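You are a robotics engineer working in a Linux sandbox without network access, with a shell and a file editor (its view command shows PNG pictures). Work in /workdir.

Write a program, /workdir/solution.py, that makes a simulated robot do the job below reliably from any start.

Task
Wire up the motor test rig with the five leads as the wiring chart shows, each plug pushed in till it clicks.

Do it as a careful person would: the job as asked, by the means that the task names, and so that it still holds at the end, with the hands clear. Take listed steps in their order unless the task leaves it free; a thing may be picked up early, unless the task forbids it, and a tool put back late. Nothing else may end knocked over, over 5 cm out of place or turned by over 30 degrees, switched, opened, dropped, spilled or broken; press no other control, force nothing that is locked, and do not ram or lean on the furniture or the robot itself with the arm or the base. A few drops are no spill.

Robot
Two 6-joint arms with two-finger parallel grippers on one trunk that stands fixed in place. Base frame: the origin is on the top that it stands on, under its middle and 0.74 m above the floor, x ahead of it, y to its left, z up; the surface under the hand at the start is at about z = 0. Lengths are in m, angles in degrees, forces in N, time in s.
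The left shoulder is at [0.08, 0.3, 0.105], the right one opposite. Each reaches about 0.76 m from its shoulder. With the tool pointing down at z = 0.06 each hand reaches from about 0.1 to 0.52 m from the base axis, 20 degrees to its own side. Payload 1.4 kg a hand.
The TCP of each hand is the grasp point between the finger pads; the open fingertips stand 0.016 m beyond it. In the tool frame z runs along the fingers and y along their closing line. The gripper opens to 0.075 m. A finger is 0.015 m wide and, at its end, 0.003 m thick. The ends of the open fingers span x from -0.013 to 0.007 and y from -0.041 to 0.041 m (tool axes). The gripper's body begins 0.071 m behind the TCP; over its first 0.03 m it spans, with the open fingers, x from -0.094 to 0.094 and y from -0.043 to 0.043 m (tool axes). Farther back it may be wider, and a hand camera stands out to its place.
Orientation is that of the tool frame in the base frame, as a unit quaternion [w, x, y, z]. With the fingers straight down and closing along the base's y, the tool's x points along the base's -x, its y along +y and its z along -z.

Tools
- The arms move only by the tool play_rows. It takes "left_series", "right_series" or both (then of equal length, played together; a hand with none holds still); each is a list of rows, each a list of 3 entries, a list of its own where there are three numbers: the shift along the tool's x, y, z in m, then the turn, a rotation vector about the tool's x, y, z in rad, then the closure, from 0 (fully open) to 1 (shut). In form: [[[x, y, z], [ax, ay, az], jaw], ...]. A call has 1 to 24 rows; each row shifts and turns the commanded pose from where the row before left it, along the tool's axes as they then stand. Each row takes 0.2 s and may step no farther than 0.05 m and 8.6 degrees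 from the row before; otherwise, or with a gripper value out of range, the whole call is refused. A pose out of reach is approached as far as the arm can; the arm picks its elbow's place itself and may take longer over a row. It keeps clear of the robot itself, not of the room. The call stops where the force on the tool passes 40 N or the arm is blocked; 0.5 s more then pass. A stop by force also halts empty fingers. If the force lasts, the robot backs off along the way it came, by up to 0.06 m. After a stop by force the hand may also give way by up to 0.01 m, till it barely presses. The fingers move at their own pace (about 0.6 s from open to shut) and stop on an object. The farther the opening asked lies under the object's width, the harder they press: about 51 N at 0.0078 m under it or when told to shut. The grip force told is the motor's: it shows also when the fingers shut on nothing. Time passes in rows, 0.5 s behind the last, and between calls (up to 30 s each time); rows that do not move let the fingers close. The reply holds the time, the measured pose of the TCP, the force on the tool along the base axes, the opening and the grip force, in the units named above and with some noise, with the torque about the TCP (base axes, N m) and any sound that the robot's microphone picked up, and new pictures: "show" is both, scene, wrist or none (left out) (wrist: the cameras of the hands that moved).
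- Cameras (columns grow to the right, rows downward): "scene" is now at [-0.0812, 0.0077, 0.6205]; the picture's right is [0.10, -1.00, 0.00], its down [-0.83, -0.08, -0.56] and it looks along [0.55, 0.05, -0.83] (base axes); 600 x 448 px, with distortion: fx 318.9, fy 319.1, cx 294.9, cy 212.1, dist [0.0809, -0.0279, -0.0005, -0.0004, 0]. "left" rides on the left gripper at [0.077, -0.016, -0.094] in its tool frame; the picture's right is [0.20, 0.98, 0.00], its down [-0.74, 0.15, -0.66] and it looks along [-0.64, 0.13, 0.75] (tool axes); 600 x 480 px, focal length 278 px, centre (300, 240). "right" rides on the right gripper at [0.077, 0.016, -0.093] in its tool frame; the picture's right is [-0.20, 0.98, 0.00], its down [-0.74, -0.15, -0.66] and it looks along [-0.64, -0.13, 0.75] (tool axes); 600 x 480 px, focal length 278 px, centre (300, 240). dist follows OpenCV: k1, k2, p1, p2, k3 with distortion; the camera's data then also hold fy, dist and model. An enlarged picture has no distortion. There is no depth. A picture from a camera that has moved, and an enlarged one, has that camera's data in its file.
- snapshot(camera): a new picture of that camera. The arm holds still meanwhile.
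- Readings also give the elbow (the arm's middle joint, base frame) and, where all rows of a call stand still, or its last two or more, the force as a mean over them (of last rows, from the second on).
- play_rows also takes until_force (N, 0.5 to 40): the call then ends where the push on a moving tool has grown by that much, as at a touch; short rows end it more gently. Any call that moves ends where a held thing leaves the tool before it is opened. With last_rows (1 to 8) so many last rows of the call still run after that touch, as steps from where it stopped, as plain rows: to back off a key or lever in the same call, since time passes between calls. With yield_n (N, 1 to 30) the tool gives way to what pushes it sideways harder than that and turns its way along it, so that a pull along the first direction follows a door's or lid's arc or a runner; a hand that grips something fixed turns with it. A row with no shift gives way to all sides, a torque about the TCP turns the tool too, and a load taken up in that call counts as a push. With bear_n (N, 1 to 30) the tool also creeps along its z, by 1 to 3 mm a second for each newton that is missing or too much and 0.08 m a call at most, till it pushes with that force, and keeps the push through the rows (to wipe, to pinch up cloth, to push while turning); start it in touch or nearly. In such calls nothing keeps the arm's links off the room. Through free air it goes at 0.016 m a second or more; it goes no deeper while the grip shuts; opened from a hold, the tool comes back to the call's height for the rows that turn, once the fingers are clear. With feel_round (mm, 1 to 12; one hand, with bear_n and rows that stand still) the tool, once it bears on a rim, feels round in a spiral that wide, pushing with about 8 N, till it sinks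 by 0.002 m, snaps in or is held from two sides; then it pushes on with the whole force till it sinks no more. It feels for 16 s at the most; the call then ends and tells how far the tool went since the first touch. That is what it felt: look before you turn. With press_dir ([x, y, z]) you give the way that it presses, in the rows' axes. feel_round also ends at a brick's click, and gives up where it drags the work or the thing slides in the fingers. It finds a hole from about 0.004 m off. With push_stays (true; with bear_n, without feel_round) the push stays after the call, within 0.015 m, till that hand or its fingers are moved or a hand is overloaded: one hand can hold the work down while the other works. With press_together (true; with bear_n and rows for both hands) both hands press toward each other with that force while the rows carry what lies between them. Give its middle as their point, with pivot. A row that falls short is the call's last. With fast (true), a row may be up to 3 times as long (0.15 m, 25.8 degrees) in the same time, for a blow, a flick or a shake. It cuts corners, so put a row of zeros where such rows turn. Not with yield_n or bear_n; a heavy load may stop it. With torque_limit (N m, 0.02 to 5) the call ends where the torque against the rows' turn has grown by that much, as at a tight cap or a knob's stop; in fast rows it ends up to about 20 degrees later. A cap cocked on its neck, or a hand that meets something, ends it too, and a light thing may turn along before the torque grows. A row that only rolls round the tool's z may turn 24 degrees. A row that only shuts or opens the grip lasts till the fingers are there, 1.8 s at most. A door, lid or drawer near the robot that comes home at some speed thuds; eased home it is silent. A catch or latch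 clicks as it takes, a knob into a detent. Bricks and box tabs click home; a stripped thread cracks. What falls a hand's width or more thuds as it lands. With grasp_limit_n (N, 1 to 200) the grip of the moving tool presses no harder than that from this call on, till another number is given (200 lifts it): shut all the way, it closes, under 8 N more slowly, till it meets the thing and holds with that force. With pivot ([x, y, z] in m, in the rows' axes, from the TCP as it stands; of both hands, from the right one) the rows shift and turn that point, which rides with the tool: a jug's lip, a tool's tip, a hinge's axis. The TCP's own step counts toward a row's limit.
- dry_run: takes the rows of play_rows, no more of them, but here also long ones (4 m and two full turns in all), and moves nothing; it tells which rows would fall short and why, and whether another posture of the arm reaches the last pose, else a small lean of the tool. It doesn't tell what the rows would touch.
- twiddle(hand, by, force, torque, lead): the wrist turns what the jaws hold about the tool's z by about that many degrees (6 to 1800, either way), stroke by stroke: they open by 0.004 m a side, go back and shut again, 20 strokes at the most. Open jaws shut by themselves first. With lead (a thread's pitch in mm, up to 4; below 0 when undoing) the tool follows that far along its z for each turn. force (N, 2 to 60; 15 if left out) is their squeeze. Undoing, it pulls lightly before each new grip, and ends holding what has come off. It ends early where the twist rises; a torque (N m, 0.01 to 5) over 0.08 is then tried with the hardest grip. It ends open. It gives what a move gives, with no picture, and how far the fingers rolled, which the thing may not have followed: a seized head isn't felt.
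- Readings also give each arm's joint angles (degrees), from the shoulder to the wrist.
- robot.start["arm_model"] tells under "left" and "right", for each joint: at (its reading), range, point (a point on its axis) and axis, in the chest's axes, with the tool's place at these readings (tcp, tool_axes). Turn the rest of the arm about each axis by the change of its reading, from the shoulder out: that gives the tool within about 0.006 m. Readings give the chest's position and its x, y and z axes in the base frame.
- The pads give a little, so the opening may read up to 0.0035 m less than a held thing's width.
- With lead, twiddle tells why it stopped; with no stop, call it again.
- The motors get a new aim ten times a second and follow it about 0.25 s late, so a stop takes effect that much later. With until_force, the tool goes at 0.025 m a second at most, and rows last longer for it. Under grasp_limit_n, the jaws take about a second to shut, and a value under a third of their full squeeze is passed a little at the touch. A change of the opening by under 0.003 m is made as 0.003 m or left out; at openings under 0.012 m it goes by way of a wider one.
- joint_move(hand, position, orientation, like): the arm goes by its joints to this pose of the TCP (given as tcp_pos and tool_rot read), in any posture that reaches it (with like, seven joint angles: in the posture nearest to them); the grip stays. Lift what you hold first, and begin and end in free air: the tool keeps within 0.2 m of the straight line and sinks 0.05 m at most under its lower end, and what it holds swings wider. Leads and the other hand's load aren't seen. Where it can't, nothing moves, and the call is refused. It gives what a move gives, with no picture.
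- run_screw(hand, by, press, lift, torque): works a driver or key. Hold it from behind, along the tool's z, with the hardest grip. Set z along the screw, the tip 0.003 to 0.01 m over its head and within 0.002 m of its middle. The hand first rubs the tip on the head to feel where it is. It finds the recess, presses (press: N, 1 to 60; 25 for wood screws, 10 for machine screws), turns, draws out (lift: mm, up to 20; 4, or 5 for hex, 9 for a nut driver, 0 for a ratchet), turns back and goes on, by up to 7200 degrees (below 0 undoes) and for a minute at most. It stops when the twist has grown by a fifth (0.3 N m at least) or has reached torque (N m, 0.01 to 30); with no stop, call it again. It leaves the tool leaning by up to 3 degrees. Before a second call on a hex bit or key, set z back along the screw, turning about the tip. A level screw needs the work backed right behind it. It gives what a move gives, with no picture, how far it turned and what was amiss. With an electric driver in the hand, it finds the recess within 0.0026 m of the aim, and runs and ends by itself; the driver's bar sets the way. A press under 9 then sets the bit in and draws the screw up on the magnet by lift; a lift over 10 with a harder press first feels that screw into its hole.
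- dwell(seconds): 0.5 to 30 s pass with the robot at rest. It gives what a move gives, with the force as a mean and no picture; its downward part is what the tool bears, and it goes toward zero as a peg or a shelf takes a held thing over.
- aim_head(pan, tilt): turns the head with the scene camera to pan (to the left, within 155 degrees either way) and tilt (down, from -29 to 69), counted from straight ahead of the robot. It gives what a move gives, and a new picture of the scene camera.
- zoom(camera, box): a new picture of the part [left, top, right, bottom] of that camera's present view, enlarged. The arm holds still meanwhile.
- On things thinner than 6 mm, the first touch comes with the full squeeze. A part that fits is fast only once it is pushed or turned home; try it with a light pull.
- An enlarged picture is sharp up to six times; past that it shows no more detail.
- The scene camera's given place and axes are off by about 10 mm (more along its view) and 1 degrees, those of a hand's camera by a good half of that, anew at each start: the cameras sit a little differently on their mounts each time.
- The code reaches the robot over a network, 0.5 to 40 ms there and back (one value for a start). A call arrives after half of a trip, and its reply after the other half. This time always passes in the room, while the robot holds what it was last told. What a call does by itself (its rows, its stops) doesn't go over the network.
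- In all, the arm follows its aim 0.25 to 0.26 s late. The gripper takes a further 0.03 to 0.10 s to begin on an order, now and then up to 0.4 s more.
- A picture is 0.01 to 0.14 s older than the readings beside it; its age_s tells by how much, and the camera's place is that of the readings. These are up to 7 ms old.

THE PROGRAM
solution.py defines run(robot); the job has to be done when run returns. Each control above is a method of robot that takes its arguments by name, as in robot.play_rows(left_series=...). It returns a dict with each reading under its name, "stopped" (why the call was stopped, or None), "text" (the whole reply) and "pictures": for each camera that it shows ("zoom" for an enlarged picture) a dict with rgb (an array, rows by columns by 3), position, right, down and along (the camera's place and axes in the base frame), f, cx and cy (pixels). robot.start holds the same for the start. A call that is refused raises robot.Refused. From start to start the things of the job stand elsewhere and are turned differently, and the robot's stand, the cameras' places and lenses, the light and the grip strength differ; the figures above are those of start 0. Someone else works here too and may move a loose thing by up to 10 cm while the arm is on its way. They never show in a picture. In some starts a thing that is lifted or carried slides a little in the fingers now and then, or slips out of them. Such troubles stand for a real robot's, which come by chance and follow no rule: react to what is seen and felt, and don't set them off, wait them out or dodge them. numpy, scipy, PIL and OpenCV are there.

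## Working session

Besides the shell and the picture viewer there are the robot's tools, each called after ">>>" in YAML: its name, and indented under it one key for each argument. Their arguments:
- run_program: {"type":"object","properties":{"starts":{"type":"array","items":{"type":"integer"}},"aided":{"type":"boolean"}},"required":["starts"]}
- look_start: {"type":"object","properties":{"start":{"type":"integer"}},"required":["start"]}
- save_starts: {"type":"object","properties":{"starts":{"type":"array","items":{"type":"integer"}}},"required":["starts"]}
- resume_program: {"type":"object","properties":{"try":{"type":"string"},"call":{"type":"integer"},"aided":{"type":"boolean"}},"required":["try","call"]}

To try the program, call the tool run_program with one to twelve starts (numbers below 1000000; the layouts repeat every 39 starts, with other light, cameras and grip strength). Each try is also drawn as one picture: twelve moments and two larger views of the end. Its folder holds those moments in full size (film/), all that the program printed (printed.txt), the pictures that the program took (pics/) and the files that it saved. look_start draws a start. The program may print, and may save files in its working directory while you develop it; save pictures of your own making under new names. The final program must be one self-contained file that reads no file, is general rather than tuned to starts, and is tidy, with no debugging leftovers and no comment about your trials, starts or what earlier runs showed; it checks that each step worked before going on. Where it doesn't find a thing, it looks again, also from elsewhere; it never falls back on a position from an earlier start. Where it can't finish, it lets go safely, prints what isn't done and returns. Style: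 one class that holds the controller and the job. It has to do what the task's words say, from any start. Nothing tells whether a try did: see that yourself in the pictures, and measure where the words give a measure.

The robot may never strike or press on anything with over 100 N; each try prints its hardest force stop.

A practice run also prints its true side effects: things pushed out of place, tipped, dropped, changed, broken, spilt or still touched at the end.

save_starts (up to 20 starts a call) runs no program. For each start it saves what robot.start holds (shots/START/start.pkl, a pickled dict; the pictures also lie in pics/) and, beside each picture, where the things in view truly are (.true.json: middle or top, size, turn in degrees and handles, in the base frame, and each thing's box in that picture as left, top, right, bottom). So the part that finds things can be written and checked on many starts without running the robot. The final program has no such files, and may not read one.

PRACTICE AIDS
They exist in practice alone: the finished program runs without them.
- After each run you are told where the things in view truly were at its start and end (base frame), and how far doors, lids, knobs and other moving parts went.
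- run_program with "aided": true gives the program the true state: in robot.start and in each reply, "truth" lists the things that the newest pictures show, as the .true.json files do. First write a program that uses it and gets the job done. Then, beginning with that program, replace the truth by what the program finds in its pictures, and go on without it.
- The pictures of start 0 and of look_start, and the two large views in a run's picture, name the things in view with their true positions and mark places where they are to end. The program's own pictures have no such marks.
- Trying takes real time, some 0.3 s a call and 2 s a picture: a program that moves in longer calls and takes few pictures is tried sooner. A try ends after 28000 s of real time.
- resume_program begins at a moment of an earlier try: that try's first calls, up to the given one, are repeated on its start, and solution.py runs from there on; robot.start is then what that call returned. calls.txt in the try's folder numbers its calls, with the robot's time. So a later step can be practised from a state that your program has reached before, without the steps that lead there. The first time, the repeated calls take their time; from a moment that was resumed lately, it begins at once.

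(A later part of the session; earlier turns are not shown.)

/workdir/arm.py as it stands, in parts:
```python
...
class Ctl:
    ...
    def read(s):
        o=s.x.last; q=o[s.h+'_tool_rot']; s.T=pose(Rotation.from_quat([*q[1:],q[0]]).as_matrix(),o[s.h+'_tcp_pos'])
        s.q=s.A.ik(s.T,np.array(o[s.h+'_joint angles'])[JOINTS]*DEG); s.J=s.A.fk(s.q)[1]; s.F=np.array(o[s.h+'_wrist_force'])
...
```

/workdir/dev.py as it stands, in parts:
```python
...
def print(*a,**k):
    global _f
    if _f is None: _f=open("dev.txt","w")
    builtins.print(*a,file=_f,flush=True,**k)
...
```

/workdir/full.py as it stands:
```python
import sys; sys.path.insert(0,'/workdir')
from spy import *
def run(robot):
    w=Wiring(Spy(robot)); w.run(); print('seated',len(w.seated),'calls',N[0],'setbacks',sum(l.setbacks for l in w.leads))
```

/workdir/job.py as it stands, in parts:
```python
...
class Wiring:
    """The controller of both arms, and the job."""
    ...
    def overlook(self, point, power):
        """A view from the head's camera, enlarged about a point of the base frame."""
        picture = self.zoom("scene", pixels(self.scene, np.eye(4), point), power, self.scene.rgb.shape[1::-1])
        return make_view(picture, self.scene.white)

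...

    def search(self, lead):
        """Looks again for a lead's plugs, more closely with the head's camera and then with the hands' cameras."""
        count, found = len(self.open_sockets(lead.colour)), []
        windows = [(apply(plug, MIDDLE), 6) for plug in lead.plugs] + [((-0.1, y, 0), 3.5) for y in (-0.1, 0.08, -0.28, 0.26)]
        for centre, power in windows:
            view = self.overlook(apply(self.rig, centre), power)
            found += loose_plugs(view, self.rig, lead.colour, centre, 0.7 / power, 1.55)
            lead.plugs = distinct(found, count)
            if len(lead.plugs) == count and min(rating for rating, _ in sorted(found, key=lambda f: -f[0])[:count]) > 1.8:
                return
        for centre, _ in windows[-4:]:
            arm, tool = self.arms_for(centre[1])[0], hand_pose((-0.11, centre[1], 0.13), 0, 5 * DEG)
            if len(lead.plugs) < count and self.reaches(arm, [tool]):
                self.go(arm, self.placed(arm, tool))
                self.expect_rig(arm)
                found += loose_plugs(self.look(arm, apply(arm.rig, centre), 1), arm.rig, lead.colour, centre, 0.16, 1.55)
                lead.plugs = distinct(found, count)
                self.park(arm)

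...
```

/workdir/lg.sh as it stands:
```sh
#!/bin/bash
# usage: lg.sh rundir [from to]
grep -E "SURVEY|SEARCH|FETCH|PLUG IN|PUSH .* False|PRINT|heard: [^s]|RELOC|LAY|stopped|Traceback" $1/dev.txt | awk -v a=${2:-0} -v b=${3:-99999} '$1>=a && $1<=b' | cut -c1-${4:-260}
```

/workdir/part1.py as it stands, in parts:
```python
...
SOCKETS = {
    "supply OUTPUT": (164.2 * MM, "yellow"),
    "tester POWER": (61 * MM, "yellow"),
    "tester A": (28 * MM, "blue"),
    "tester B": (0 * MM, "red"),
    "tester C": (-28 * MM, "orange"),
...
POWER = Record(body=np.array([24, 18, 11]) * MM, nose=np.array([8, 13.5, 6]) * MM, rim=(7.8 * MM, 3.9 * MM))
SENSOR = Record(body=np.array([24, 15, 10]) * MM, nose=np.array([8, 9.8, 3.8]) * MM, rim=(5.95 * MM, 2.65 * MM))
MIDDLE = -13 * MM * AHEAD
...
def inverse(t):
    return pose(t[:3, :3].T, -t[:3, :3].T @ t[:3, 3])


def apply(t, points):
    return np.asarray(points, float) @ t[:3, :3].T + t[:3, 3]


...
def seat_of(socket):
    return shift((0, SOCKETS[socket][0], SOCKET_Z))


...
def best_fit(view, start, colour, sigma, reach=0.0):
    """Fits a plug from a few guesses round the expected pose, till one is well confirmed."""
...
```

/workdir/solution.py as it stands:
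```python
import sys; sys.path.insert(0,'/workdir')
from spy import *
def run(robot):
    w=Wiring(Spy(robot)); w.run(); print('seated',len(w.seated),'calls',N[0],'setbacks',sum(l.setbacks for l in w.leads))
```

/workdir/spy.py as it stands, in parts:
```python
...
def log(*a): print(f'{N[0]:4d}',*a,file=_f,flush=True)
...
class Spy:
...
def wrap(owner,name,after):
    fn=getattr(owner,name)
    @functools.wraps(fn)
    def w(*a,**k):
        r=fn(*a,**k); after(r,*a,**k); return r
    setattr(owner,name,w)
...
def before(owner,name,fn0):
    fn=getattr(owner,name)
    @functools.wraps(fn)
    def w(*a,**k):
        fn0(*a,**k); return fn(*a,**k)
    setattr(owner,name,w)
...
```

```bash
cd /workdir; python3 - <<'E'
s=open('part2.py').read()
s=s.replace('''    def search(self, lead):''','''    def inspect(self, socket):
        """Fits the plug in a socket in a close view of the head's camera."""
        seat = self.rig @ seat_of(socket)
        return best_fit(self.overlook(apply(seat, MIDDLE), 6), seat, SOCKETS[socket][1], (3, 0.5, 0.3, 2, 3, 4))

    def search(self, lead):''')
open('part2.py','w').write(s)
s=open('spy.py').read()
s+='''
before(Wiring,'make_way',lambda s,ends:log('MAKEWAY for',s.order[0].colour))
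wrap(Wiring,'plan',lambda r,s,leads:log('  plan',''.join(l.colour[0] for l in s.order)))
def final(w):
    out=[]
    for s in sorted(w.seated):
        f=w.inspect(s); T=inverse(w.rig@seat_of(s))@f.pose; out.append('%s %.2f %.1f'%(s[0]+s.split()[1][0],f.agree,T[0,3]*1e3))
    log('INSPECT',*out)
'''
open('spy.py','w').write(s)
open('full.py','w').write('''import sys; sys.path.insert(0,'/workdir')
from spy import *
def run(robot):
    w=Wiring(Spy(robot)); w.run(); final(w); print('seated',len(w.seated),'calls',N[0],'setbacks',sum(l.setbacks for l in w.leads))
''')
open('cl.sh','w').write('''#!/bin/bash
# compact log of each run dir
for d in "$@"; do echo "== $d"; grep -E "FETCH|PRINT|LAY|MAKEWAY|heard: [^s]|PLUG IN.*flip|Traceback" $d/dev.txt | sed -E 's/ grip -24 1 30//; s/FETCH //; s/left /L /; s/right /R /; s/tester /t/; s/motor /m/; s/supply /s/; s/ to / /; s/^ *[0-9]+ PLUG IN.*flip/flip/; s/^ *[0-9]+ MAKEWAY for .*/WAY/; s/^ *[0-9]+ LAY . />/; s/PRINT (the )?/!/; s/SENSOR/S/; s/OUTPUT/O/; s/POWER/P/; s/(white|blue|orange|red|yellow) \\(/\\1(/; s/hite\\(|lue\\(|range\\(|ed\\(|ellow\\(/(/; s/°//' | cut -c1-${W:-64} | head -${H:-40} | tr '\\n' '|' | tr -s ' '; echo; done
''')
E
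chmod +x cl.sh; cat part1.py part2.py > job.py; cp full.py solution.py; ./cl.sh runs/041_start24
```

```text
== runs/041_start24
 30 L w(-27,-57,0) tS| 63 R w(-27,-108,-0) mS| 94 R b(-128,-174,-11) mA| 125 R b(-100,-87,52) tA| 156 R r(-86,-243,-15) mB| 187 R r(-90,-311,-44) tB|flip| 196 !red plug is not seen between the fingers|>(-48,-256,-14)| 208 L r(-42,-261,-14) tB|flip| 239 L o(-43,70,-21) tC| 270 R o(-71,69,25) mC|flip| 301 L y(-91,159,-2) sO| 332 L y(-77,84,-38) tP|
```

>>> run_program:
  starts: [39,40,41,42,44,45,46,47,49,51,52,53]
  aided: true

```text
start 39: the program ran to its end; ended at 548 s after 447 calls; force stops 0; side effects: none; picture: runs/042_start39/film.png
truly, at the start (base frame, m): yellow lead middle [0.213, 0.294, 0.003]; yellow plug middle [0.311, 0.276, 0.006], turned -115.0 degrees; yellow plug middle [0.288, 0.229, 0.006], turned -115.0 degrees; orange lead middle [0.239, 0.114, 0.003]; orange plug middle [0.341, 0.141, 0.006], turned -83.0 degrees; orange plug middle [0.328, 0.093, 0.006], turned -87.0 degrees; white lead middle [0.252, 0.032, 0.003]; white plug middle [0.35, 0.04, 0.005], turned -101.0 degrees; white plug middle [0.344, -0.008, 0.005], turned -98.0 degrees; blue lead middle [0.233, -0.132, 0.003]; blue plug middle [0.314, -0.073, 0.006], turned -68.0 degrees; blue plug middle [0.333, -0.121, 0.006], turned -68.0 degrees; red lead middle [0.248, -0.228, 0.003]; red plug middle [0.339, -0.187, 0.006], turned -80.0 degrees; red plug middle [0.347, -0.238, 0.006], turned -80.0 degrees; scrap tray middle [0.357, -0.42, 0.015], turned -90.0 degrees
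truly, at the end (base frame, m): yellow lead middle [0.29, 0.184, 0.018]; yellow plug middle [0.384, 0.235, 0.035], turned -90.0 degrees; yellow plug middle [0.384, 0.132, 0.036], turned -90.0 degrees; orange lead middle [0.311, -0.063, 0.031]; orange plug middle [0.384, -0.172, 0.036], turned -90.0 degrees; orange plug middle [0.384, 0.043, 0.036], turned -90.0 degrees; white lead middle [0.29, -0.036, 0.017]; white plug middle [0.384, 0.01, 0.036], turned -90.0 degrees; white plug middle [0.384, -0.082, 0.036], turned -90.0 degrees; blue lead middle [0.303, -0.01, 0.024]; blue plug middle [0.384, 0.099, 0.036], turned -89.0 degrees; blue plug middle [0.384, -0.116, 0.036], turned -91.0 degrees; red lead middle [0.314, -0.039, 0.035]; red plug middle [0.384, -0.144, 0.036], turned -90.0 degrees; red plug middle [0.384, 0.071, 0.036], turned -90.0 degrees; wheel nut middle [0.347, -0.6, 0.094], turned -90.0 degrees
seated 10 calls 447 setbacks 0

start 40: the program ran to its end; ended at 507 s after 419 calls; force stops 0; side effects: none; picture: runs/042_start40/film.png
truly, at the start (base frame, m): yellow lead middle [0.225, 0.19, 0.003]; yellow plug middle [0.319, 0.222, 0.006], turned -87.0 degrees; yellow plug middle [0.322, 0.17, 0.006], turned -87.0 degrees; orange lead middle [0.211, 0.052, 0.003]; orange plug middle [0.297, 0.102, 0.006], turned -75.0 degrees; orange plug middle [0.311, 0.052, 0.006], turned -75.0 degrees; white lead middle [0.257, -0.088, 0.003]; white plug middle [0.345, -0.042, 0.005], turned -78.0 degrees; white plug middle [0.357, -0.092, 0.005], turned -78.0 degrees; blue lead middle [0.228, -0.12, 0.004]; blue plug middle [0.324, -0.136, 0.006], turned -111.0 degrees; blue plug middle [0.309, -0.18, 0.006], turned -112.0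 degrees; red lead middle [0.307, -0.349, 0.003]; red plug middle [0.382, -0.283, 0.006], turned -64.0 degrees; red plug middle [0.405, -0.33, 0.006], turned -64.0 degrees; scrap tray middle [0.357, -0.47, 0.015], turned -90.0 degrees
truly, at the end (base frame, m): yellow lead middle [0.29, 0.134, 0.018]; yellow plug middle [0.384, 0.185, 0.035], turned -90.0 degrees; yellow plug middle [0.384, 0.082, 0.036], turned -90.0 degrees; orange lead middle [0.318, -0.114, 0.032]; orange plug middle [0.383, -0.221, 0.036], turned -94.0 degrees; orange plug middle [0.384, -0.007, 0.036], turned -90.0 degrees; white lead middle [0.29, -0.083, 0.017]; white plug middle [0.384, -0.04, 0.036], turned -90.0 degrees; white plug middle [0.384, -0.132, 0.036], turned -90.0 degrees; blue lead middle [0.303, -0.059, 0.024]; blue plug middle [0.384, 0.049, 0.036], turned -90.0 degrees; blue plug middle [0.383, -0.166, 0.036], turned -92.0 degrees; red lead middle [0.309, -0.089, 0.034]; red plug middle [0.384, -0.194, 0.036], turned -90.0 degrees; red plug middle [0.384, 0.021, 0.036], turned -90.0 degrees; wheel nut middle [0.347, -0.65, 0.094], turned -90.0 degrees
seated 10 calls 419 setbacks 0

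start 41: the program ran to its end; ended at 666 s after 610 calls; force stops 0; side effects: none; picture: runs/042_start41/film.png
truly, at the start (base frame, m): yellow lead middle [0.209, 0.3, 0.003]; yellow plug middle [0.306, 0.277, 0.006], turned -118.0 degrees; yellow plug middle [0.282, 0.231, 0.006], turned -118.0 degrees; orange lead middle [0.252, 0.192, 0.003]; orange plug middle [0.348, 0.167, 0.006], turned -119.0 degrees; orange plug middle [0.322, 0.122, 0.006], turned -119.0 degrees; white lead middle [0.193, 0.05, 0.003]; white plug middle [0.293, 0.055, 0.005], turned -102.0 degrees; white plug middle [0.282, 0.005, 0.005], turned -102.0 degrees; blue lead middle [0.254, -0.034, 0.003]; blue plug middle [0.353, -0.056, 0.006], turned -119.0 degrees; blue plug middle [0.328, -0.101, 0.006], turned -119.0 degrees; red lead middle [0.386, -0.227, 0.003]; red plug middle [0.49, -0.241, 0.006], turned -123.0 degrees; red plug middle [0.461, -0.284, 0.006], turned -123.0 degrees; scrap tray middle [0.357, -0.42, 0.015], turned -90.0 degrees
truly, at the end (base frame, m): yellow lead middle [0.29, 0.184, 0.018]; yellow plug middle [0.384, 0.235, 0.036], turned -90.0 degrees; yellow plug middle [0.384, 0.132, 0.036], turned -90.0 degrees; orange lead middle [0.312, -0.064, 0.029]; orange plug middle [0.384, -0.172, 0.036], turned -91.0 degrees; orange plug middle [0.384, 0.043, 0.036], turned -90.0 degrees; white lead middle [0.29, -0.036, 0.019]; white plug middle [0.384, 0.01, 0.036], turned -90.0 degrees; white plug middle [0.384, -0.082, 0.036], turned -90.0 degrees; blue lead middle [0.305, -0.008, 0.018]; blue plug middle [0.384, 0.099, 0.036], turned -90.0 degrees; blue plug middle [0.384, -0.116, 0.036], turned -90.0 degrees; red lead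 middle [0.331, -0.036, 0.036]; red plug middle [0.384, 0.071, 0.036], turned -90.0 degrees; red plug middle [0.384, -0.144, 0.036], turned -91.0 degrees; wheel nut middle [0.347, -0.6, 0.094], turned -90.0 degrees
seated 10 calls 610 setbacks 1

start 42: the program ran to its end; ended at 436 s after 396 calls; force stops 0; side effects: none; picture: runs/042_start42/film.png
truly, at the start (base frame, m): yellow lead middle [0.227, 0.17, 0.003]; yellow plug middle [0.326, 0.187, 0.006], turned -95.0 degrees; yellow plug middle [0.321, 0.135, 0.006], turned -95.0 degrees; orange lead middle [0.23, 0.07, 0.003]; orange plug middle [0.326, 0.045, 0.006], turned -120.0 degrees; orange plug middle [0.301, 0.0, 0.006], turned -120.0 degrees; white lead middle [0.239, -0.086, 0.003]; white plug middle [0.331, -0.048, 0.005], turned -83.0 degrees; white plug middle [0.338, -0.099, 0.005], turned -83.0 degrees; blue lead middle [0.175, -0.186, 0.003]; blue plug middle [0.275, -0.182, 0.006], turned -103.0 degrees; blue plug middle [0.264, -0.232, 0.006], turned -103.0 degrees; red lead middle [0.271, -0.387, 0.003]; red plug middle [0.354, -0.332, 0.006], turned -72.0 degrees; red plug middle [0.37, -0.382, 0.006], turned -72.0 degrees; scrap tray middle [0.357, -0.52, 0.015], turned -90.0 degrees
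truly, at the end (base frame, m): yellow lead middle [0.29, 0.083, 0.018]; yellow plug middle [0.384, 0.135, 0.036], turned -90.0 degrees; yellow plug middle [0.384, 0.032, 0.036], turned -90.0 degrees; orange lead middle [0.321, -0.165, 0.032]; orange plug middle [0.383, -0.271, 0.036], turned -93.0 degrees; orange plug middle [0.384, -0.057, 0.036], turned -89.0 degrees; white lead middle [0.29, -0.131, 0.018]; white plug middle [0.384, -0.09, 0.036], turned -90.0 degrees; white plug middle [0.384, -0.182, 0.036], turned -90.0 degrees; blue lead middle [0.304, -0.109, 0.022]; blue plug middle [0.384, -0.001, 0.036], turned -90.0 degrees; blue plug middle [0.384, -0.216, 0.036], turned -91.0 degrees; red lead middle [0.309, -0.14, 0.031]; red plug middle [0.384, -0.244, 0.036], turned -91.0 degrees; red plug middle [0.384, -0.029, 0.035], turned -89.0 degrees; scrap tray middle [0.357, -0.52, 0.015], turned -90.0 degrees
seated 10 calls 396 setbacks 0

start 44: the program ran to its end; ended at 800 s after 634 calls; force stops 0; side effects: none; picture: runs/042_start44/film.png
truly, at the start (base frame, m): yellow lead middle [0.196, 0.198, 0.003]; yellow plug middle [0.265, 0.27, 0.006], turned -59.0 degrees; yellow plug middle [0.292, 0.226, 0.006], turned -59.0 degrees; orange lead middle [0.162, 0.103, 0.003]; orange plug middle [0.251, 0.146, 0.006], turned -79.0 degrees; orange plug middle [0.261, 0.095, 0.006], turned -79.0 degrees; white lead middle [0.17, 0.01, 0.003]; white plug middle [0.269, 0.023, 0.005], turned -98.0 degrees; white plug middle [0.262, -0.028, 0.005], turned -98.0 degrees; blue lead middle [0.146, -0.143, 0.004]; blue plug middle [0.243, -0.098, 0.006], turned -74.0 degrees; blue plug middle [0.241, -0.156, 0.006], turned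 -83.0 degrees; red lead middle [0.191, -0.198, 0.003]; red plug middle [0.29, -0.196, 0.006], turned -104.0 degrees; red plug middle [0.277, -0.247, 0.006], turned -104.0 degrees; scrap tray middle [0.307, -0.42, 0.015], turned -90.0 degrees
truly, at the end (base frame, m): yellow lead middle [0.24, 0.183, 0.018]; yellow plug middle [0.334, 0.235, 0.036], turned -90.0 degrees; yellow plug middle [0.334, 0.132, 0.036], turned -90.0 degrees; orange lead middle [0.262, -0.055, 0.04]; orange plug middle [0.334, -0.172, 0.036], turned -91.0 degrees; orange plug middle [0.334, 0.043, 0.036], turned -90.0 degrees; white lead middle [0.239, -0.045, 0.025]; white plug middle [0.334, 0.01, 0.036], turned -90.0 degrees; white plug middle [0.334, -0.082, 0.036], turned -90.0 degrees; blue lead middle [0.268, -0.009, 0.025]; blue plug middle [0.334, -0.116, 0.036], turned -91.0 degrees; blue plug middle [0.334, 0.099, 0.036], turned -89.0 degrees; red lead middle [0.259, -0.037, 0.036]; red plug middle [0.334, -0.144, 0.036], turned -90.0 degrees; red plug middle [0.334, 0.071, 0.036], turned -90.0 degrees; wheel nut middle [0.297, -0.6, 0.094], turned -90.0 degrees
seated 10 calls 634 setbacks 2

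start 45: the program ran to its end; ended at 587 s after 471 calls; force stops 0; side effects: none; picture: runs/042_start45/film.png
truly, at the start (base frame, m): yellow lead middle [0.255, 0.225, 0.003]; yellow plug middle [0.348, 0.188, 0.006], turned -126.0 degrees; yellow plug middle [0.317, 0.146, 0.006], turned -126.0 degrees; orange lead middle [0.251, 0.081, 0.003]; orange plug middle [0.35, 0.094, 0.006], turned -98.0 degrees; orange plug middle [0.343, 0.043, 0.006], turned -98.0 degrees; white lead middle [0.246, -0.036, 0.003]; white plug middle [0.344, -0.015, 0.005], turned -93.0 degrees; white plug middle [0.341, -0.067, 0.005], turned -93.0 degrees; blue lead middle [0.218, -0.153, 0.003]; blue plug middle [0.318, -0.138, 0.006], turned -97.0 degrees; blue plug middle [0.311, -0.19, 0.006], turned -97.0 degrees; red lead middle [0.284, -0.277, 0.003]; red plug middle [0.382, -0.296, 0.006], turned -116.0 degrees; red plug middle [0.36, -0.342, 0.006], turned -116.0 degrees; scrap tray middle [0.357, -0.47, 0.015], turned -90.0 degrees
truly, at the end (base frame, m): yellow lead middle [0.29, 0.134, 0.018]; yellow plug middle [0.384, 0.185, 0.036], turned -90.0 degrees; yellow plug middle [0.384, 0.082, 0.036], turned -90.0 degrees; orange lead middle [0.316, -0.114, 0.032]; orange plug middle [0.383, -0.222, 0.036], turned -92.0 degrees; orange plug middle [0.384, -0.007, 0.036], turned -90.0 degrees; white lead middle [0.29, -0.082, 0.018]; white plug middle [0.384, -0.04, 0.036], turned -90.0 degrees; white plug middle [0.384, -0.132, 0.036], turned -90.0 degrees; blue lead middle [0.303, -0.059, 0.025]; blue plug middle [0.384, 0.049, 0.036], turned -89.0 degrees; blue plug middle [0.384, -0.166, 0.036], turned -91.0 degrees; red lead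 middle [0.309, -0.09, 0.032]; red plug middle [0.384, -0.194, 0.036], turned -90.0 degrees; red plug middle [0.384, 0.021, 0.036], turned -89.0 degrees; scrap tray middle [0.357, -0.47, 0.015], turned -90.0 degrees
seated 10 calls 471 setbacks 0

start 46: the program ran to its end; ended at 554 s after 445 calls; force stops 0; side effects: none; picture: runs/042_start46/film.png
truly, at the start (base frame, m): yellow lead middle [0.243, 0.266, 0.003]; yellow plug middle [0.343, 0.271, 0.006], turned -102.0 degrees; yellow plug middle [0.332, 0.22, 0.006], turned -102.0 degrees; orange lead middle [0.256, 0.134, 0.003]; orange plug middle [0.349, 0.169, 0.006], turned -84.0 degrees; orange plug middle [0.354, 0.117, 0.006], turned -84.0 degrees; white lead middle [0.229, 0.01, 0.003]; white plug middle [0.329, 0.019, 0.005], turned -100.0 degrees; white plug middle [0.32, -0.033, 0.005], turned -100.0 degrees; blue lead middle [0.205, -0.09, 0.003]; blue plug middle [0.304, -0.076, 0.006], turned -97.0 degrees; blue plug middle [0.298, -0.128, 0.006], turned -97.0 degrees; red lead middle [0.195, -0.235, 0.003]; red plug middle [0.294, -0.219, 0.006], turned -96.0 degrees; red plug middle [0.289, -0.27, 0.006], turned -96.0 degrees; scrap tray middle [0.357, -0.42, 0.015], turned -90.0 degrees
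truly, at the end (base frame, m): yellow lead middle [0.29, 0.184, 0.018]; yellow plug middle [0.384, 0.235, 0.036], turned -90.0 degrees; yellow plug middle [0.384, 0.132, 0.036], turned -90.0 degrees; orange lead middle [0.318, -0.065, 0.032]; orange plug middle [0.383, -0.172, 0.036], turned -91.0 degrees; orange plug middle [0.384, 0.043, 0.036], turned -90.0 degrees; white lead middle [0.29, -0.032, 0.018]; white plug middle [0.384, 0.01, 0.036], turned -90.0 degrees; white plug middle [0.384, -0.082, 0.036], turned -90.0 degrees; blue lead middle [0.303, -0.009, 0.024]; blue plug middle [0.384, 0.099, 0.036], turned -90.0 degrees; blue plug middle [0.384, -0.116, 0.036], turned -91.0 degrees; red lead middle [0.31, -0.04, 0.033]; red plug middle [0.384, -0.144, 0.036], turned -90.0 degrees; red plug middle [0.384, 0.071, 0.036], turned -90.0 degrees; wheel nut middle [0.347, -0.6, 0.094], turned -90.0 degrees
seated 10 calls 445 setbacks 1

start 47: the program ran to its end; ended at 894 s after 674 calls; force stops 0; side effects: none; picture: runs/042_start47/film.png
truly, at the start (base frame, m): yellow lead middle [0.225, 0.226, 0.003]; yellow plug middle [0.325, 0.232, 0.006], turned -102.0 degrees; yellow plug middle [0.314, 0.181, 0.006], turned -102.0 degrees; orange lead middle [0.231, 0.109, 0.004]; orange plug middle [0.333, 0.133, 0.006], turned -89.0 degrees; orange plug middle [0.321, 0.08, 0.006], turned -90.0 degrees; white lead middle [0.201, 0.04, 0.004]; white plug middle [0.29, 0.015, 0.005], turned -124.0 degrees; white plug middle [0.28, -0.03, 0.005], turned -119.0 degrees; blue lead middle [0.203, -0.082, 0.003]; blue plug middle [0.301, -0.102, 0.006], turned -117.0 degrees; blue plug middle [0.278, -0.148, 0.006], turned -117.0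 degrees; red lead middle [0.206, -0.287, 0.003]; red plug middle [0.28, -0.22, 0.006], turned -63.0 degrees; red plug middle [0.304, -0.266, 0.006], turned -63.0 degrees; scrap tray middle [0.357, -0.42, 0.015], turned -90.0 degrees
truly, at the end (base frame, m): yellow lead middle [0.29, 0.183, 0.018]; yellow plug middle [0.384, 0.235, 0.036], turned -90.0 degrees; yellow plug middle [0.384, 0.132, 0.036], turned -90.0 degrees; orange lead middle [0.366, -0.052, 0.04]; orange plug middle [0.384, -0.172, 0.036], turned -91.0 degrees; orange plug middle [0.384, 0.043, 0.036], turned -90.0 degrees; white lead middle [0.318, 0.041, 0.021]; white plug middle [0.386, -0.028, 0.032], turned -153.0 degrees; white plug middle [0.384, 0.01, 0.036], turned -90.0 degrees; blue lead middle [0.31, -0.001, 0.024]; blue plug middle [0.384, 0.099, 0.036], turned -90.0 degrees; blue plug middle [0.384, -0.116, 0.036], turned -91.0 degrees; red lead middle [0.312, -0.037, 0.026]; red plug middle [0.384, -0.144, 0.036], turned -90.0 degrees; red plug middle [0.384, 0.071, 0.036], turned -89.0 degrees; wheel nut middle [0.347, -0.6, 0.094], turned -90.0 degrees
seated 9 calls 674 setbacks 9

start 49: the program did not end by itself; ended at 210 s after 183 calls; force stops 0; side effects: none; picture: runs/042_start49/film.png
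truly, at the start (base frame, m): yellow lead middle [0.2, 0.254, 0.003]; yellow plug middle [0.296, 0.284, 0.006], turned -88.0 degrees; yellow plug middle [0.298, 0.232, 0.006], turned -88.0 degrees; orange lead middle [0.207, 0.168, 0.003]; orange plug middle [0.305, 0.188, 0.006], turned -93.0 degrees; orange plug middle [0.302, 0.136, 0.006], turned -93.0 degrees; white lead middle [0.24, 0.031, 0.003]; white plug middle [0.32, 0.092, 0.005], turned -69.0 degrees; white plug middle [0.339, 0.043, 0.005], turned -68.0 degrees; blue lead middle [0.215, -0.047, 0.004]; blue plug middle [0.308, -0.014, 0.006], turned -84.0 degrees; blue plug middle [0.315, -0.064, 0.006], turned -87.0 degrees; red lead middle [0.247, -0.178, 0.003]; red plug middle [0.347, -0.183, 0.006], turned -108.0 degrees; red plug middle [0.331, -0.232, 0.006], turned -108.0 degrees; scrap tray middle [0.357, -0.37, 0.015], turned -90.0 degrees
truly, at the end (base frame, m): yellow lead middle [0.2, 0.254, 0.003]; yellow plug middle [0.296, 0.284, 0.006], turned -88.0 degrees; yellow plug middle [0.298, 0.232, 0.006], turned -88.0 degrees; orange lead middle [0.207, 0.168, 0.003]; orange plug middle [0.305, 0.188, 0.006], turned -93.0 degrees; orange plug middle [0.302, 0.136, 0.006], turned -93.0 degrees; white lead middle [0.29, 0.012, 0.018]; white plug middle [0.384, 0.06, 0.036], turned -90.0 degrees; white plug middle [0.384, -0.032, 0.036], turned -90.0 degrees; blue lead middle [0.303, 0.041, 0.025]; blue plug middle [0.384, 0.149, 0.036], turned -90.0 degrees; blue plug middle [0.384, -0.066, 0.036], turned -91.0 degrees; red lead middle [0.247, -0.178, 0.003]; red plug middle [0.347, -0.183, 0.006], turned -108.0 degrees; red plug middle [0.331, -0.232, 0.006], turned -108.0 degrees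; wheel nut middle [0.347, -0.55, 0.094], turned -90.0 degrees

start 51: the program did not end by itself; ended at 359 s after 286 calls; force stops 0; side effects: none; picture: runs/042_start51/film.png
truly, at the start (base frame, m): yellow lead middle [0.192, 0.246, 0.003]; yellow plug middle [0.291, 0.241, 0.006], turned -108.0 degrees; yellow plug middle [0.276, 0.191, 0.006], turned -108.0 degrees; orange lead middle [0.223, 0.042, 0.003]; orange plug middle [0.285, 0.12, 0.006], turned -53.0 degrees; orange plug middle [0.316, 0.078, 0.006], turned -53.0 degrees; white lead middle [0.216, -0.046, 0.004]; white plug middle [0.308, 0.005, 0.005], turned -74.0 degrees; white plug middle [0.311, -0.046, 0.005], turned -73.0 degrees; blue lead middle [0.243, -0.107, 0.004]; blue plug middle [0.341, -0.086, 0.006], turned -93.0 degrees; blue plug middle [0.338, -0.139, 0.006], turned -94.0 degrees; red lead middle [0.203, -0.248, 0.003]; red plug middle [0.298, -0.218, 0.006], turned -88.0 degrees; red plug middle [0.3, -0.27, 0.006], turned -88.0 degrees; scrap tray middle [0.357, -0.42, 0.015], turned -90.0 degrees
truly, at the end (base frame, m): yellow lead middle [0.192, 0.246, 0.003]; yellow plug middle [0.291, 0.241, 0.006], turned -108.0 degrees; yellow plug middle [0.276, 0.191, 0.006], turned -108.0 degrees; orange lead middle [0.177, 0.084, 0.003]; orange plug middle [0.276, 0.116, 0.006], turned -80.0 degrees; orange plug middle [0.263, 0.092, 0.006], turned -65.0 degrees; white lead middle [0.304, -0.042, 0.021]; white plug middle [0.384, -0.082, 0.036], turned -90.0 degrees; white plug middle [0.384, 0.01, 0.036], turned -90.0 degrees; blue lead middle [0.305, -0.015, 0.024]; blue plug middle [0.383, 0.098, 0.036], turned -86.0 degrees; blue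 plug middle [0.384, -0.116, 0.036], turned -91.0 degrees; red lead middle [0.203, -0.248, 0.003]; red plug middle [0.298, -0.218, 0.006], turned -88.0 degrees; red plug middle [0.3, -0.27, 0.006], turned -88.0 degrees; wheel nut middle [0.347, -0.6, 0.094], turned -90.0 degrees

start 52: the program ran to its end; ended at 627 s after 475 calls; force stops 0; side effects: none; picture: runs/042_start52/film.png
truly, at the start (base frame, m): yellow lead middle [0.237, 0.295, 0.003]; yellow plug middle [0.336, 0.285, 0.006], turned -111.0 degrees; yellow plug middle [0.318, 0.236, 0.006], turned -111.0 degrees; orange lead middle [0.228, 0.136, 0.003]; orange plug middle [0.309, 0.184, 0.006], turned -78.0 degrees; orange plug middle [0.333, 0.135, 0.006], turned -76.0 degrees; white lead middle [0.201, 0.104, 0.004]; white plug middle [0.302, 0.092, 0.005], turned -110.0 degrees; white plug middle [0.281, 0.045, 0.005], turned -114.0 degrees; blue lead middle [0.166, -0.019, 0.003]; blue plug middle [0.264, 0.001, 0.006], turned -93.0 degrees; blue plug middle [0.261, -0.05, 0.006], turned -93.0 degrees; red lead middle [0.175, -0.163, 0.003]; red plug middle [0.269, -0.129, 0.006], turned -86.0 degrees; red plug middle [0.273, -0.181, 0.006], turned -86.0 degrees; scrap tray middle [0.357, -0.37, 0.015], turned -90.0 degrees
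truly, at the end (base frame, m): yellow lead middle [0.29, 0.233, 0.018]; yellow plug middle [0.384, 0.285, 0.035], turned -90.0 degrees; yellow plug middle [0.384, 0.182, 0.036], turned -90.0 degrees; orange lead middle [0.317, -0.009, 0.025]; orange plug middle [0.384, -0.122, 0.036], turned -91.0 degrees; orange plug middle [0.384, 0.093, 0.036], turned -89.0 degrees; white lead middle [0.293, 0.033, 0.02]; white plug middle [0.384, 0.06, 0.036], turned -90.0 degrees; white plug middle [0.384, -0.032, 0.036], turned -90.0 degrees; blue lead middle [0.315, 0.031, 0.024]; blue plug middle [0.384, 0.149, 0.036], turned -89.0 degrees; blue plug middle [0.384, -0.066, 0.036], turned -91.0 degrees; red lead middle [0.309, 0.01, 0.031]; red plug middle [0.384, -0.094, 0.036], turned -90.0 degrees; red plug middle [0.384, 0.121, 0.036], turned -89.0 degrees; wheel nut middle [0.347, -0.55, 0.094], turned -90.0 degrees
seated 10 calls 475 setbacks 0

start 53: the program did not end by itself; ended at 293 s after 236 calls; force stops 0; side effects: none; picture: runs/042_start53/film.png
truly, at the start (base frame, m): yellow lead middle [0.253, 0.315, 0.003]; yellow plug middle [0.35, 0.289, 0.006], turned -120.0 degrees; yellow plug middle [0.324, 0.244, 0.006], turned -119.0 degrees; orange lead middle [0.206, 0.1, 0.003]; orange plug middle [0.295, 0.142, 0.006], turned -79.0 degrees; orange plug middle [0.305, 0.091, 0.006], turned -79.0 degrees; white lead middle [0.184, 0.005, 0.003]; white plug middle [0.277, 0.044, 0.005], turned -82.0 degrees; white plug middle [0.283, -0.007, 0.005], turned -85.0 degrees; blue lead middle [0.147, -0.086, 0.003]; blue plug middle [0.238, -0.066, 0.006], turned -92.0 degrees; blue plug middle [0.248, -0.101, 0.006], turned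 -88.0 degrees; red lead middle [0.279, -0.282, 0.003]; red plug middle [0.353, -0.216, 0.006], turned -63.0 degrees; red plug middle [0.376, -0.262, 0.006], turned -63.0 degrees; scrap tray middle [0.357, -0.42, 0.015], turned -90.0 degrees
truly, at the end (base frame, m): yellow lead middle [0.253, 0.315, 0.003]; yellow plug middle [0.35, 0.289, 0.006], turned -120.0 degrees; yellow plug middle [0.324, 0.244, 0.006], turned -119.0 degrees; orange lead middle [0.188, 0.127, 0.003]; orange plug middle [0.292, 0.142, 0.006], turned -92.0 degrees; orange plug middle [0.275, 0.091, 0.006], turned -94.0 degrees; white lead middle [0.29, -0.032, 0.019]; white plug middle [0.384, 0.01, 0.036], turned -90.0 degrees; white plug middle [0.384, -0.082, 0.036], turned -90.0 degrees; blue lead middle [0.303, -0.016, 0.023]; blue plug middle [0.383, 0.098, 0.036], turned -86.0 degrees; blue plug middle [0.384, -0.116, 0.036], turned -91.0 degrees; red lead middle [0.279, -0.282, 0.003]; red plug middle [0.353, -0.216, 0.006], turned -63.0 degrees; red plug middle [0.376, -0.262, 0.006], turned -63.0 degrees; wheel nut middle [0.347, -0.6, 0.094], turned -90.0 degrees
```

```bash
cd /workdir; ls runs | tail -15; for s in 49 51 53; do echo == $s; ls runs/042_start$s; tail -n 8 runs/042_start$s/printed.txt | cut -c1-300; tail -n 4 runs/042_start$s/calls.txt | cut -c1-300; tail -n 6 runs/042_start$s/dev.txt | cut -c1-250; done
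```

```text
041_start3
041_start32
041_start4
042_start39
042_start40
042_start41
042_start42
042_start44
042_start45
042_start46
042_start47
042_start49
042_start51
042_start52
042_start53
== 49
calls.txt
dbg
dev.txt
film
film.png
pics
printed.txt
solution.py
state_110.pkl
state_122.pkl
state_141.pkl
state_153.pkl
state_180.pkl
state_26.pkl
state_46.pkl
state_58.pkl
state_77.pkl
state_91.pkl
views
180 209.8 s play_rows
181 209.8 s zoom
182 209.9 s zoom
183 209.9 s zoom
 176 PUSH tester SENSOR True F [-14.    0.8  -3.1]
 179   go left [361.6  60.8  84.6] miss [-0.2  0.3 -1.7  0.3  0.1  0.2] F [ 0.6  0.3 -1.5] w 26.7
 180   go left [270. 470. 200.] miss [-6.5 -4.5 -2.1 -0.1 -0.   0.1] F [ 0.2 -0.4 -0.3] w 26.7
 180 state  real 330
 183 SURVEY seated 4 o(-78,66,-4°)0.0(-81,15,-2°)0.4 r(-37,-306,-18°)0.0(-53,-356,-18°)0.0 y(-87,164,2°)0.0(-85,112,2°)0.0
 183   plan ory
== 51
calls.txt
dbg
dev.txt
film
film.png
pics
printed.txt
solution.py
state_102.pkl
state_114.pkl
state_133.pkl
state_152.pkl
state_166.pkl
state_209.pkl
state_221.pkl
state_250.pkl
state_26.pkl
state_264.pkl
state_283.pkl
state_45.pkl
state_64.pkl
state_84.pkl
views
283 358.3 s play_rows
284 358.8 s zoom
285 359.1 s zoom
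286 359.4 s zoom
 279 PUSH tester SENSOR True F [-13.5  -0.4  -1. ]
 282   go right [355.2  13.2  88.1] miss [ 1.2  2.2 -1.1  0.   0.1  0. ] F [ 0.7 -1.  -1.4] w 26.7
 283   go right [ 270. -470.  200.] miss [ 0.4  1.   1.5  0.1 -0.2 -0.2] F [ 0.9 -0.3  0.4] w 26.7
 283 state  real 743
 286 SURVEY seated 4 o(-107,46,9°)0.0(-120,25,26°)0.0 r(-85,-289,3°)0.0(-83,-341,2°)0.0 y(-92,168,-17°)0.0(-108,118,-18°)0.0
 286   plan ory
== 53
calls.txt
dbg
dev.txt
film
film.png
pics
printed.txt
solution.py
state_116.pkl
state_128.pkl
state_147.pkl
state_159.pkl
state_178.pkl
state_199.pkl
state_214.pkl
state_233.pkl
state_26.pkl
state_45.pkl
state_65.pkl
state_85.pkl
state_97.pkl
views
233 292.6 s play_rows
234 292.6 s zoom
235 292.7 s zoom
236 292.7 s zoom
 229 PUSH motor SENSOR True F [-14.3   2.8  -1.3]
 232   go left [366.1 -76.5  90.3] miss [ 0.7  0.1 -4.5  0.8  0.2  0.1] F [ 0.7  1.2 -2. ] w 26.7
 233   go left [270. 470. 200.] miss [ 3.1  2.  -0.7  0.8 -1.2 -0.1] F [ 1.6 -0.3  0.7] w 26.7
 233 state  real 523
 236 SURVEY seated 4 o(-91,71,-1°)0.0(-108,19,-4°)0.0 r(-31,-282,28°)0.0(-8,-329,27°)0.0 y(-35,215,-29°)0.0(-61,169,-30°)0.0
 236   plan ory
```

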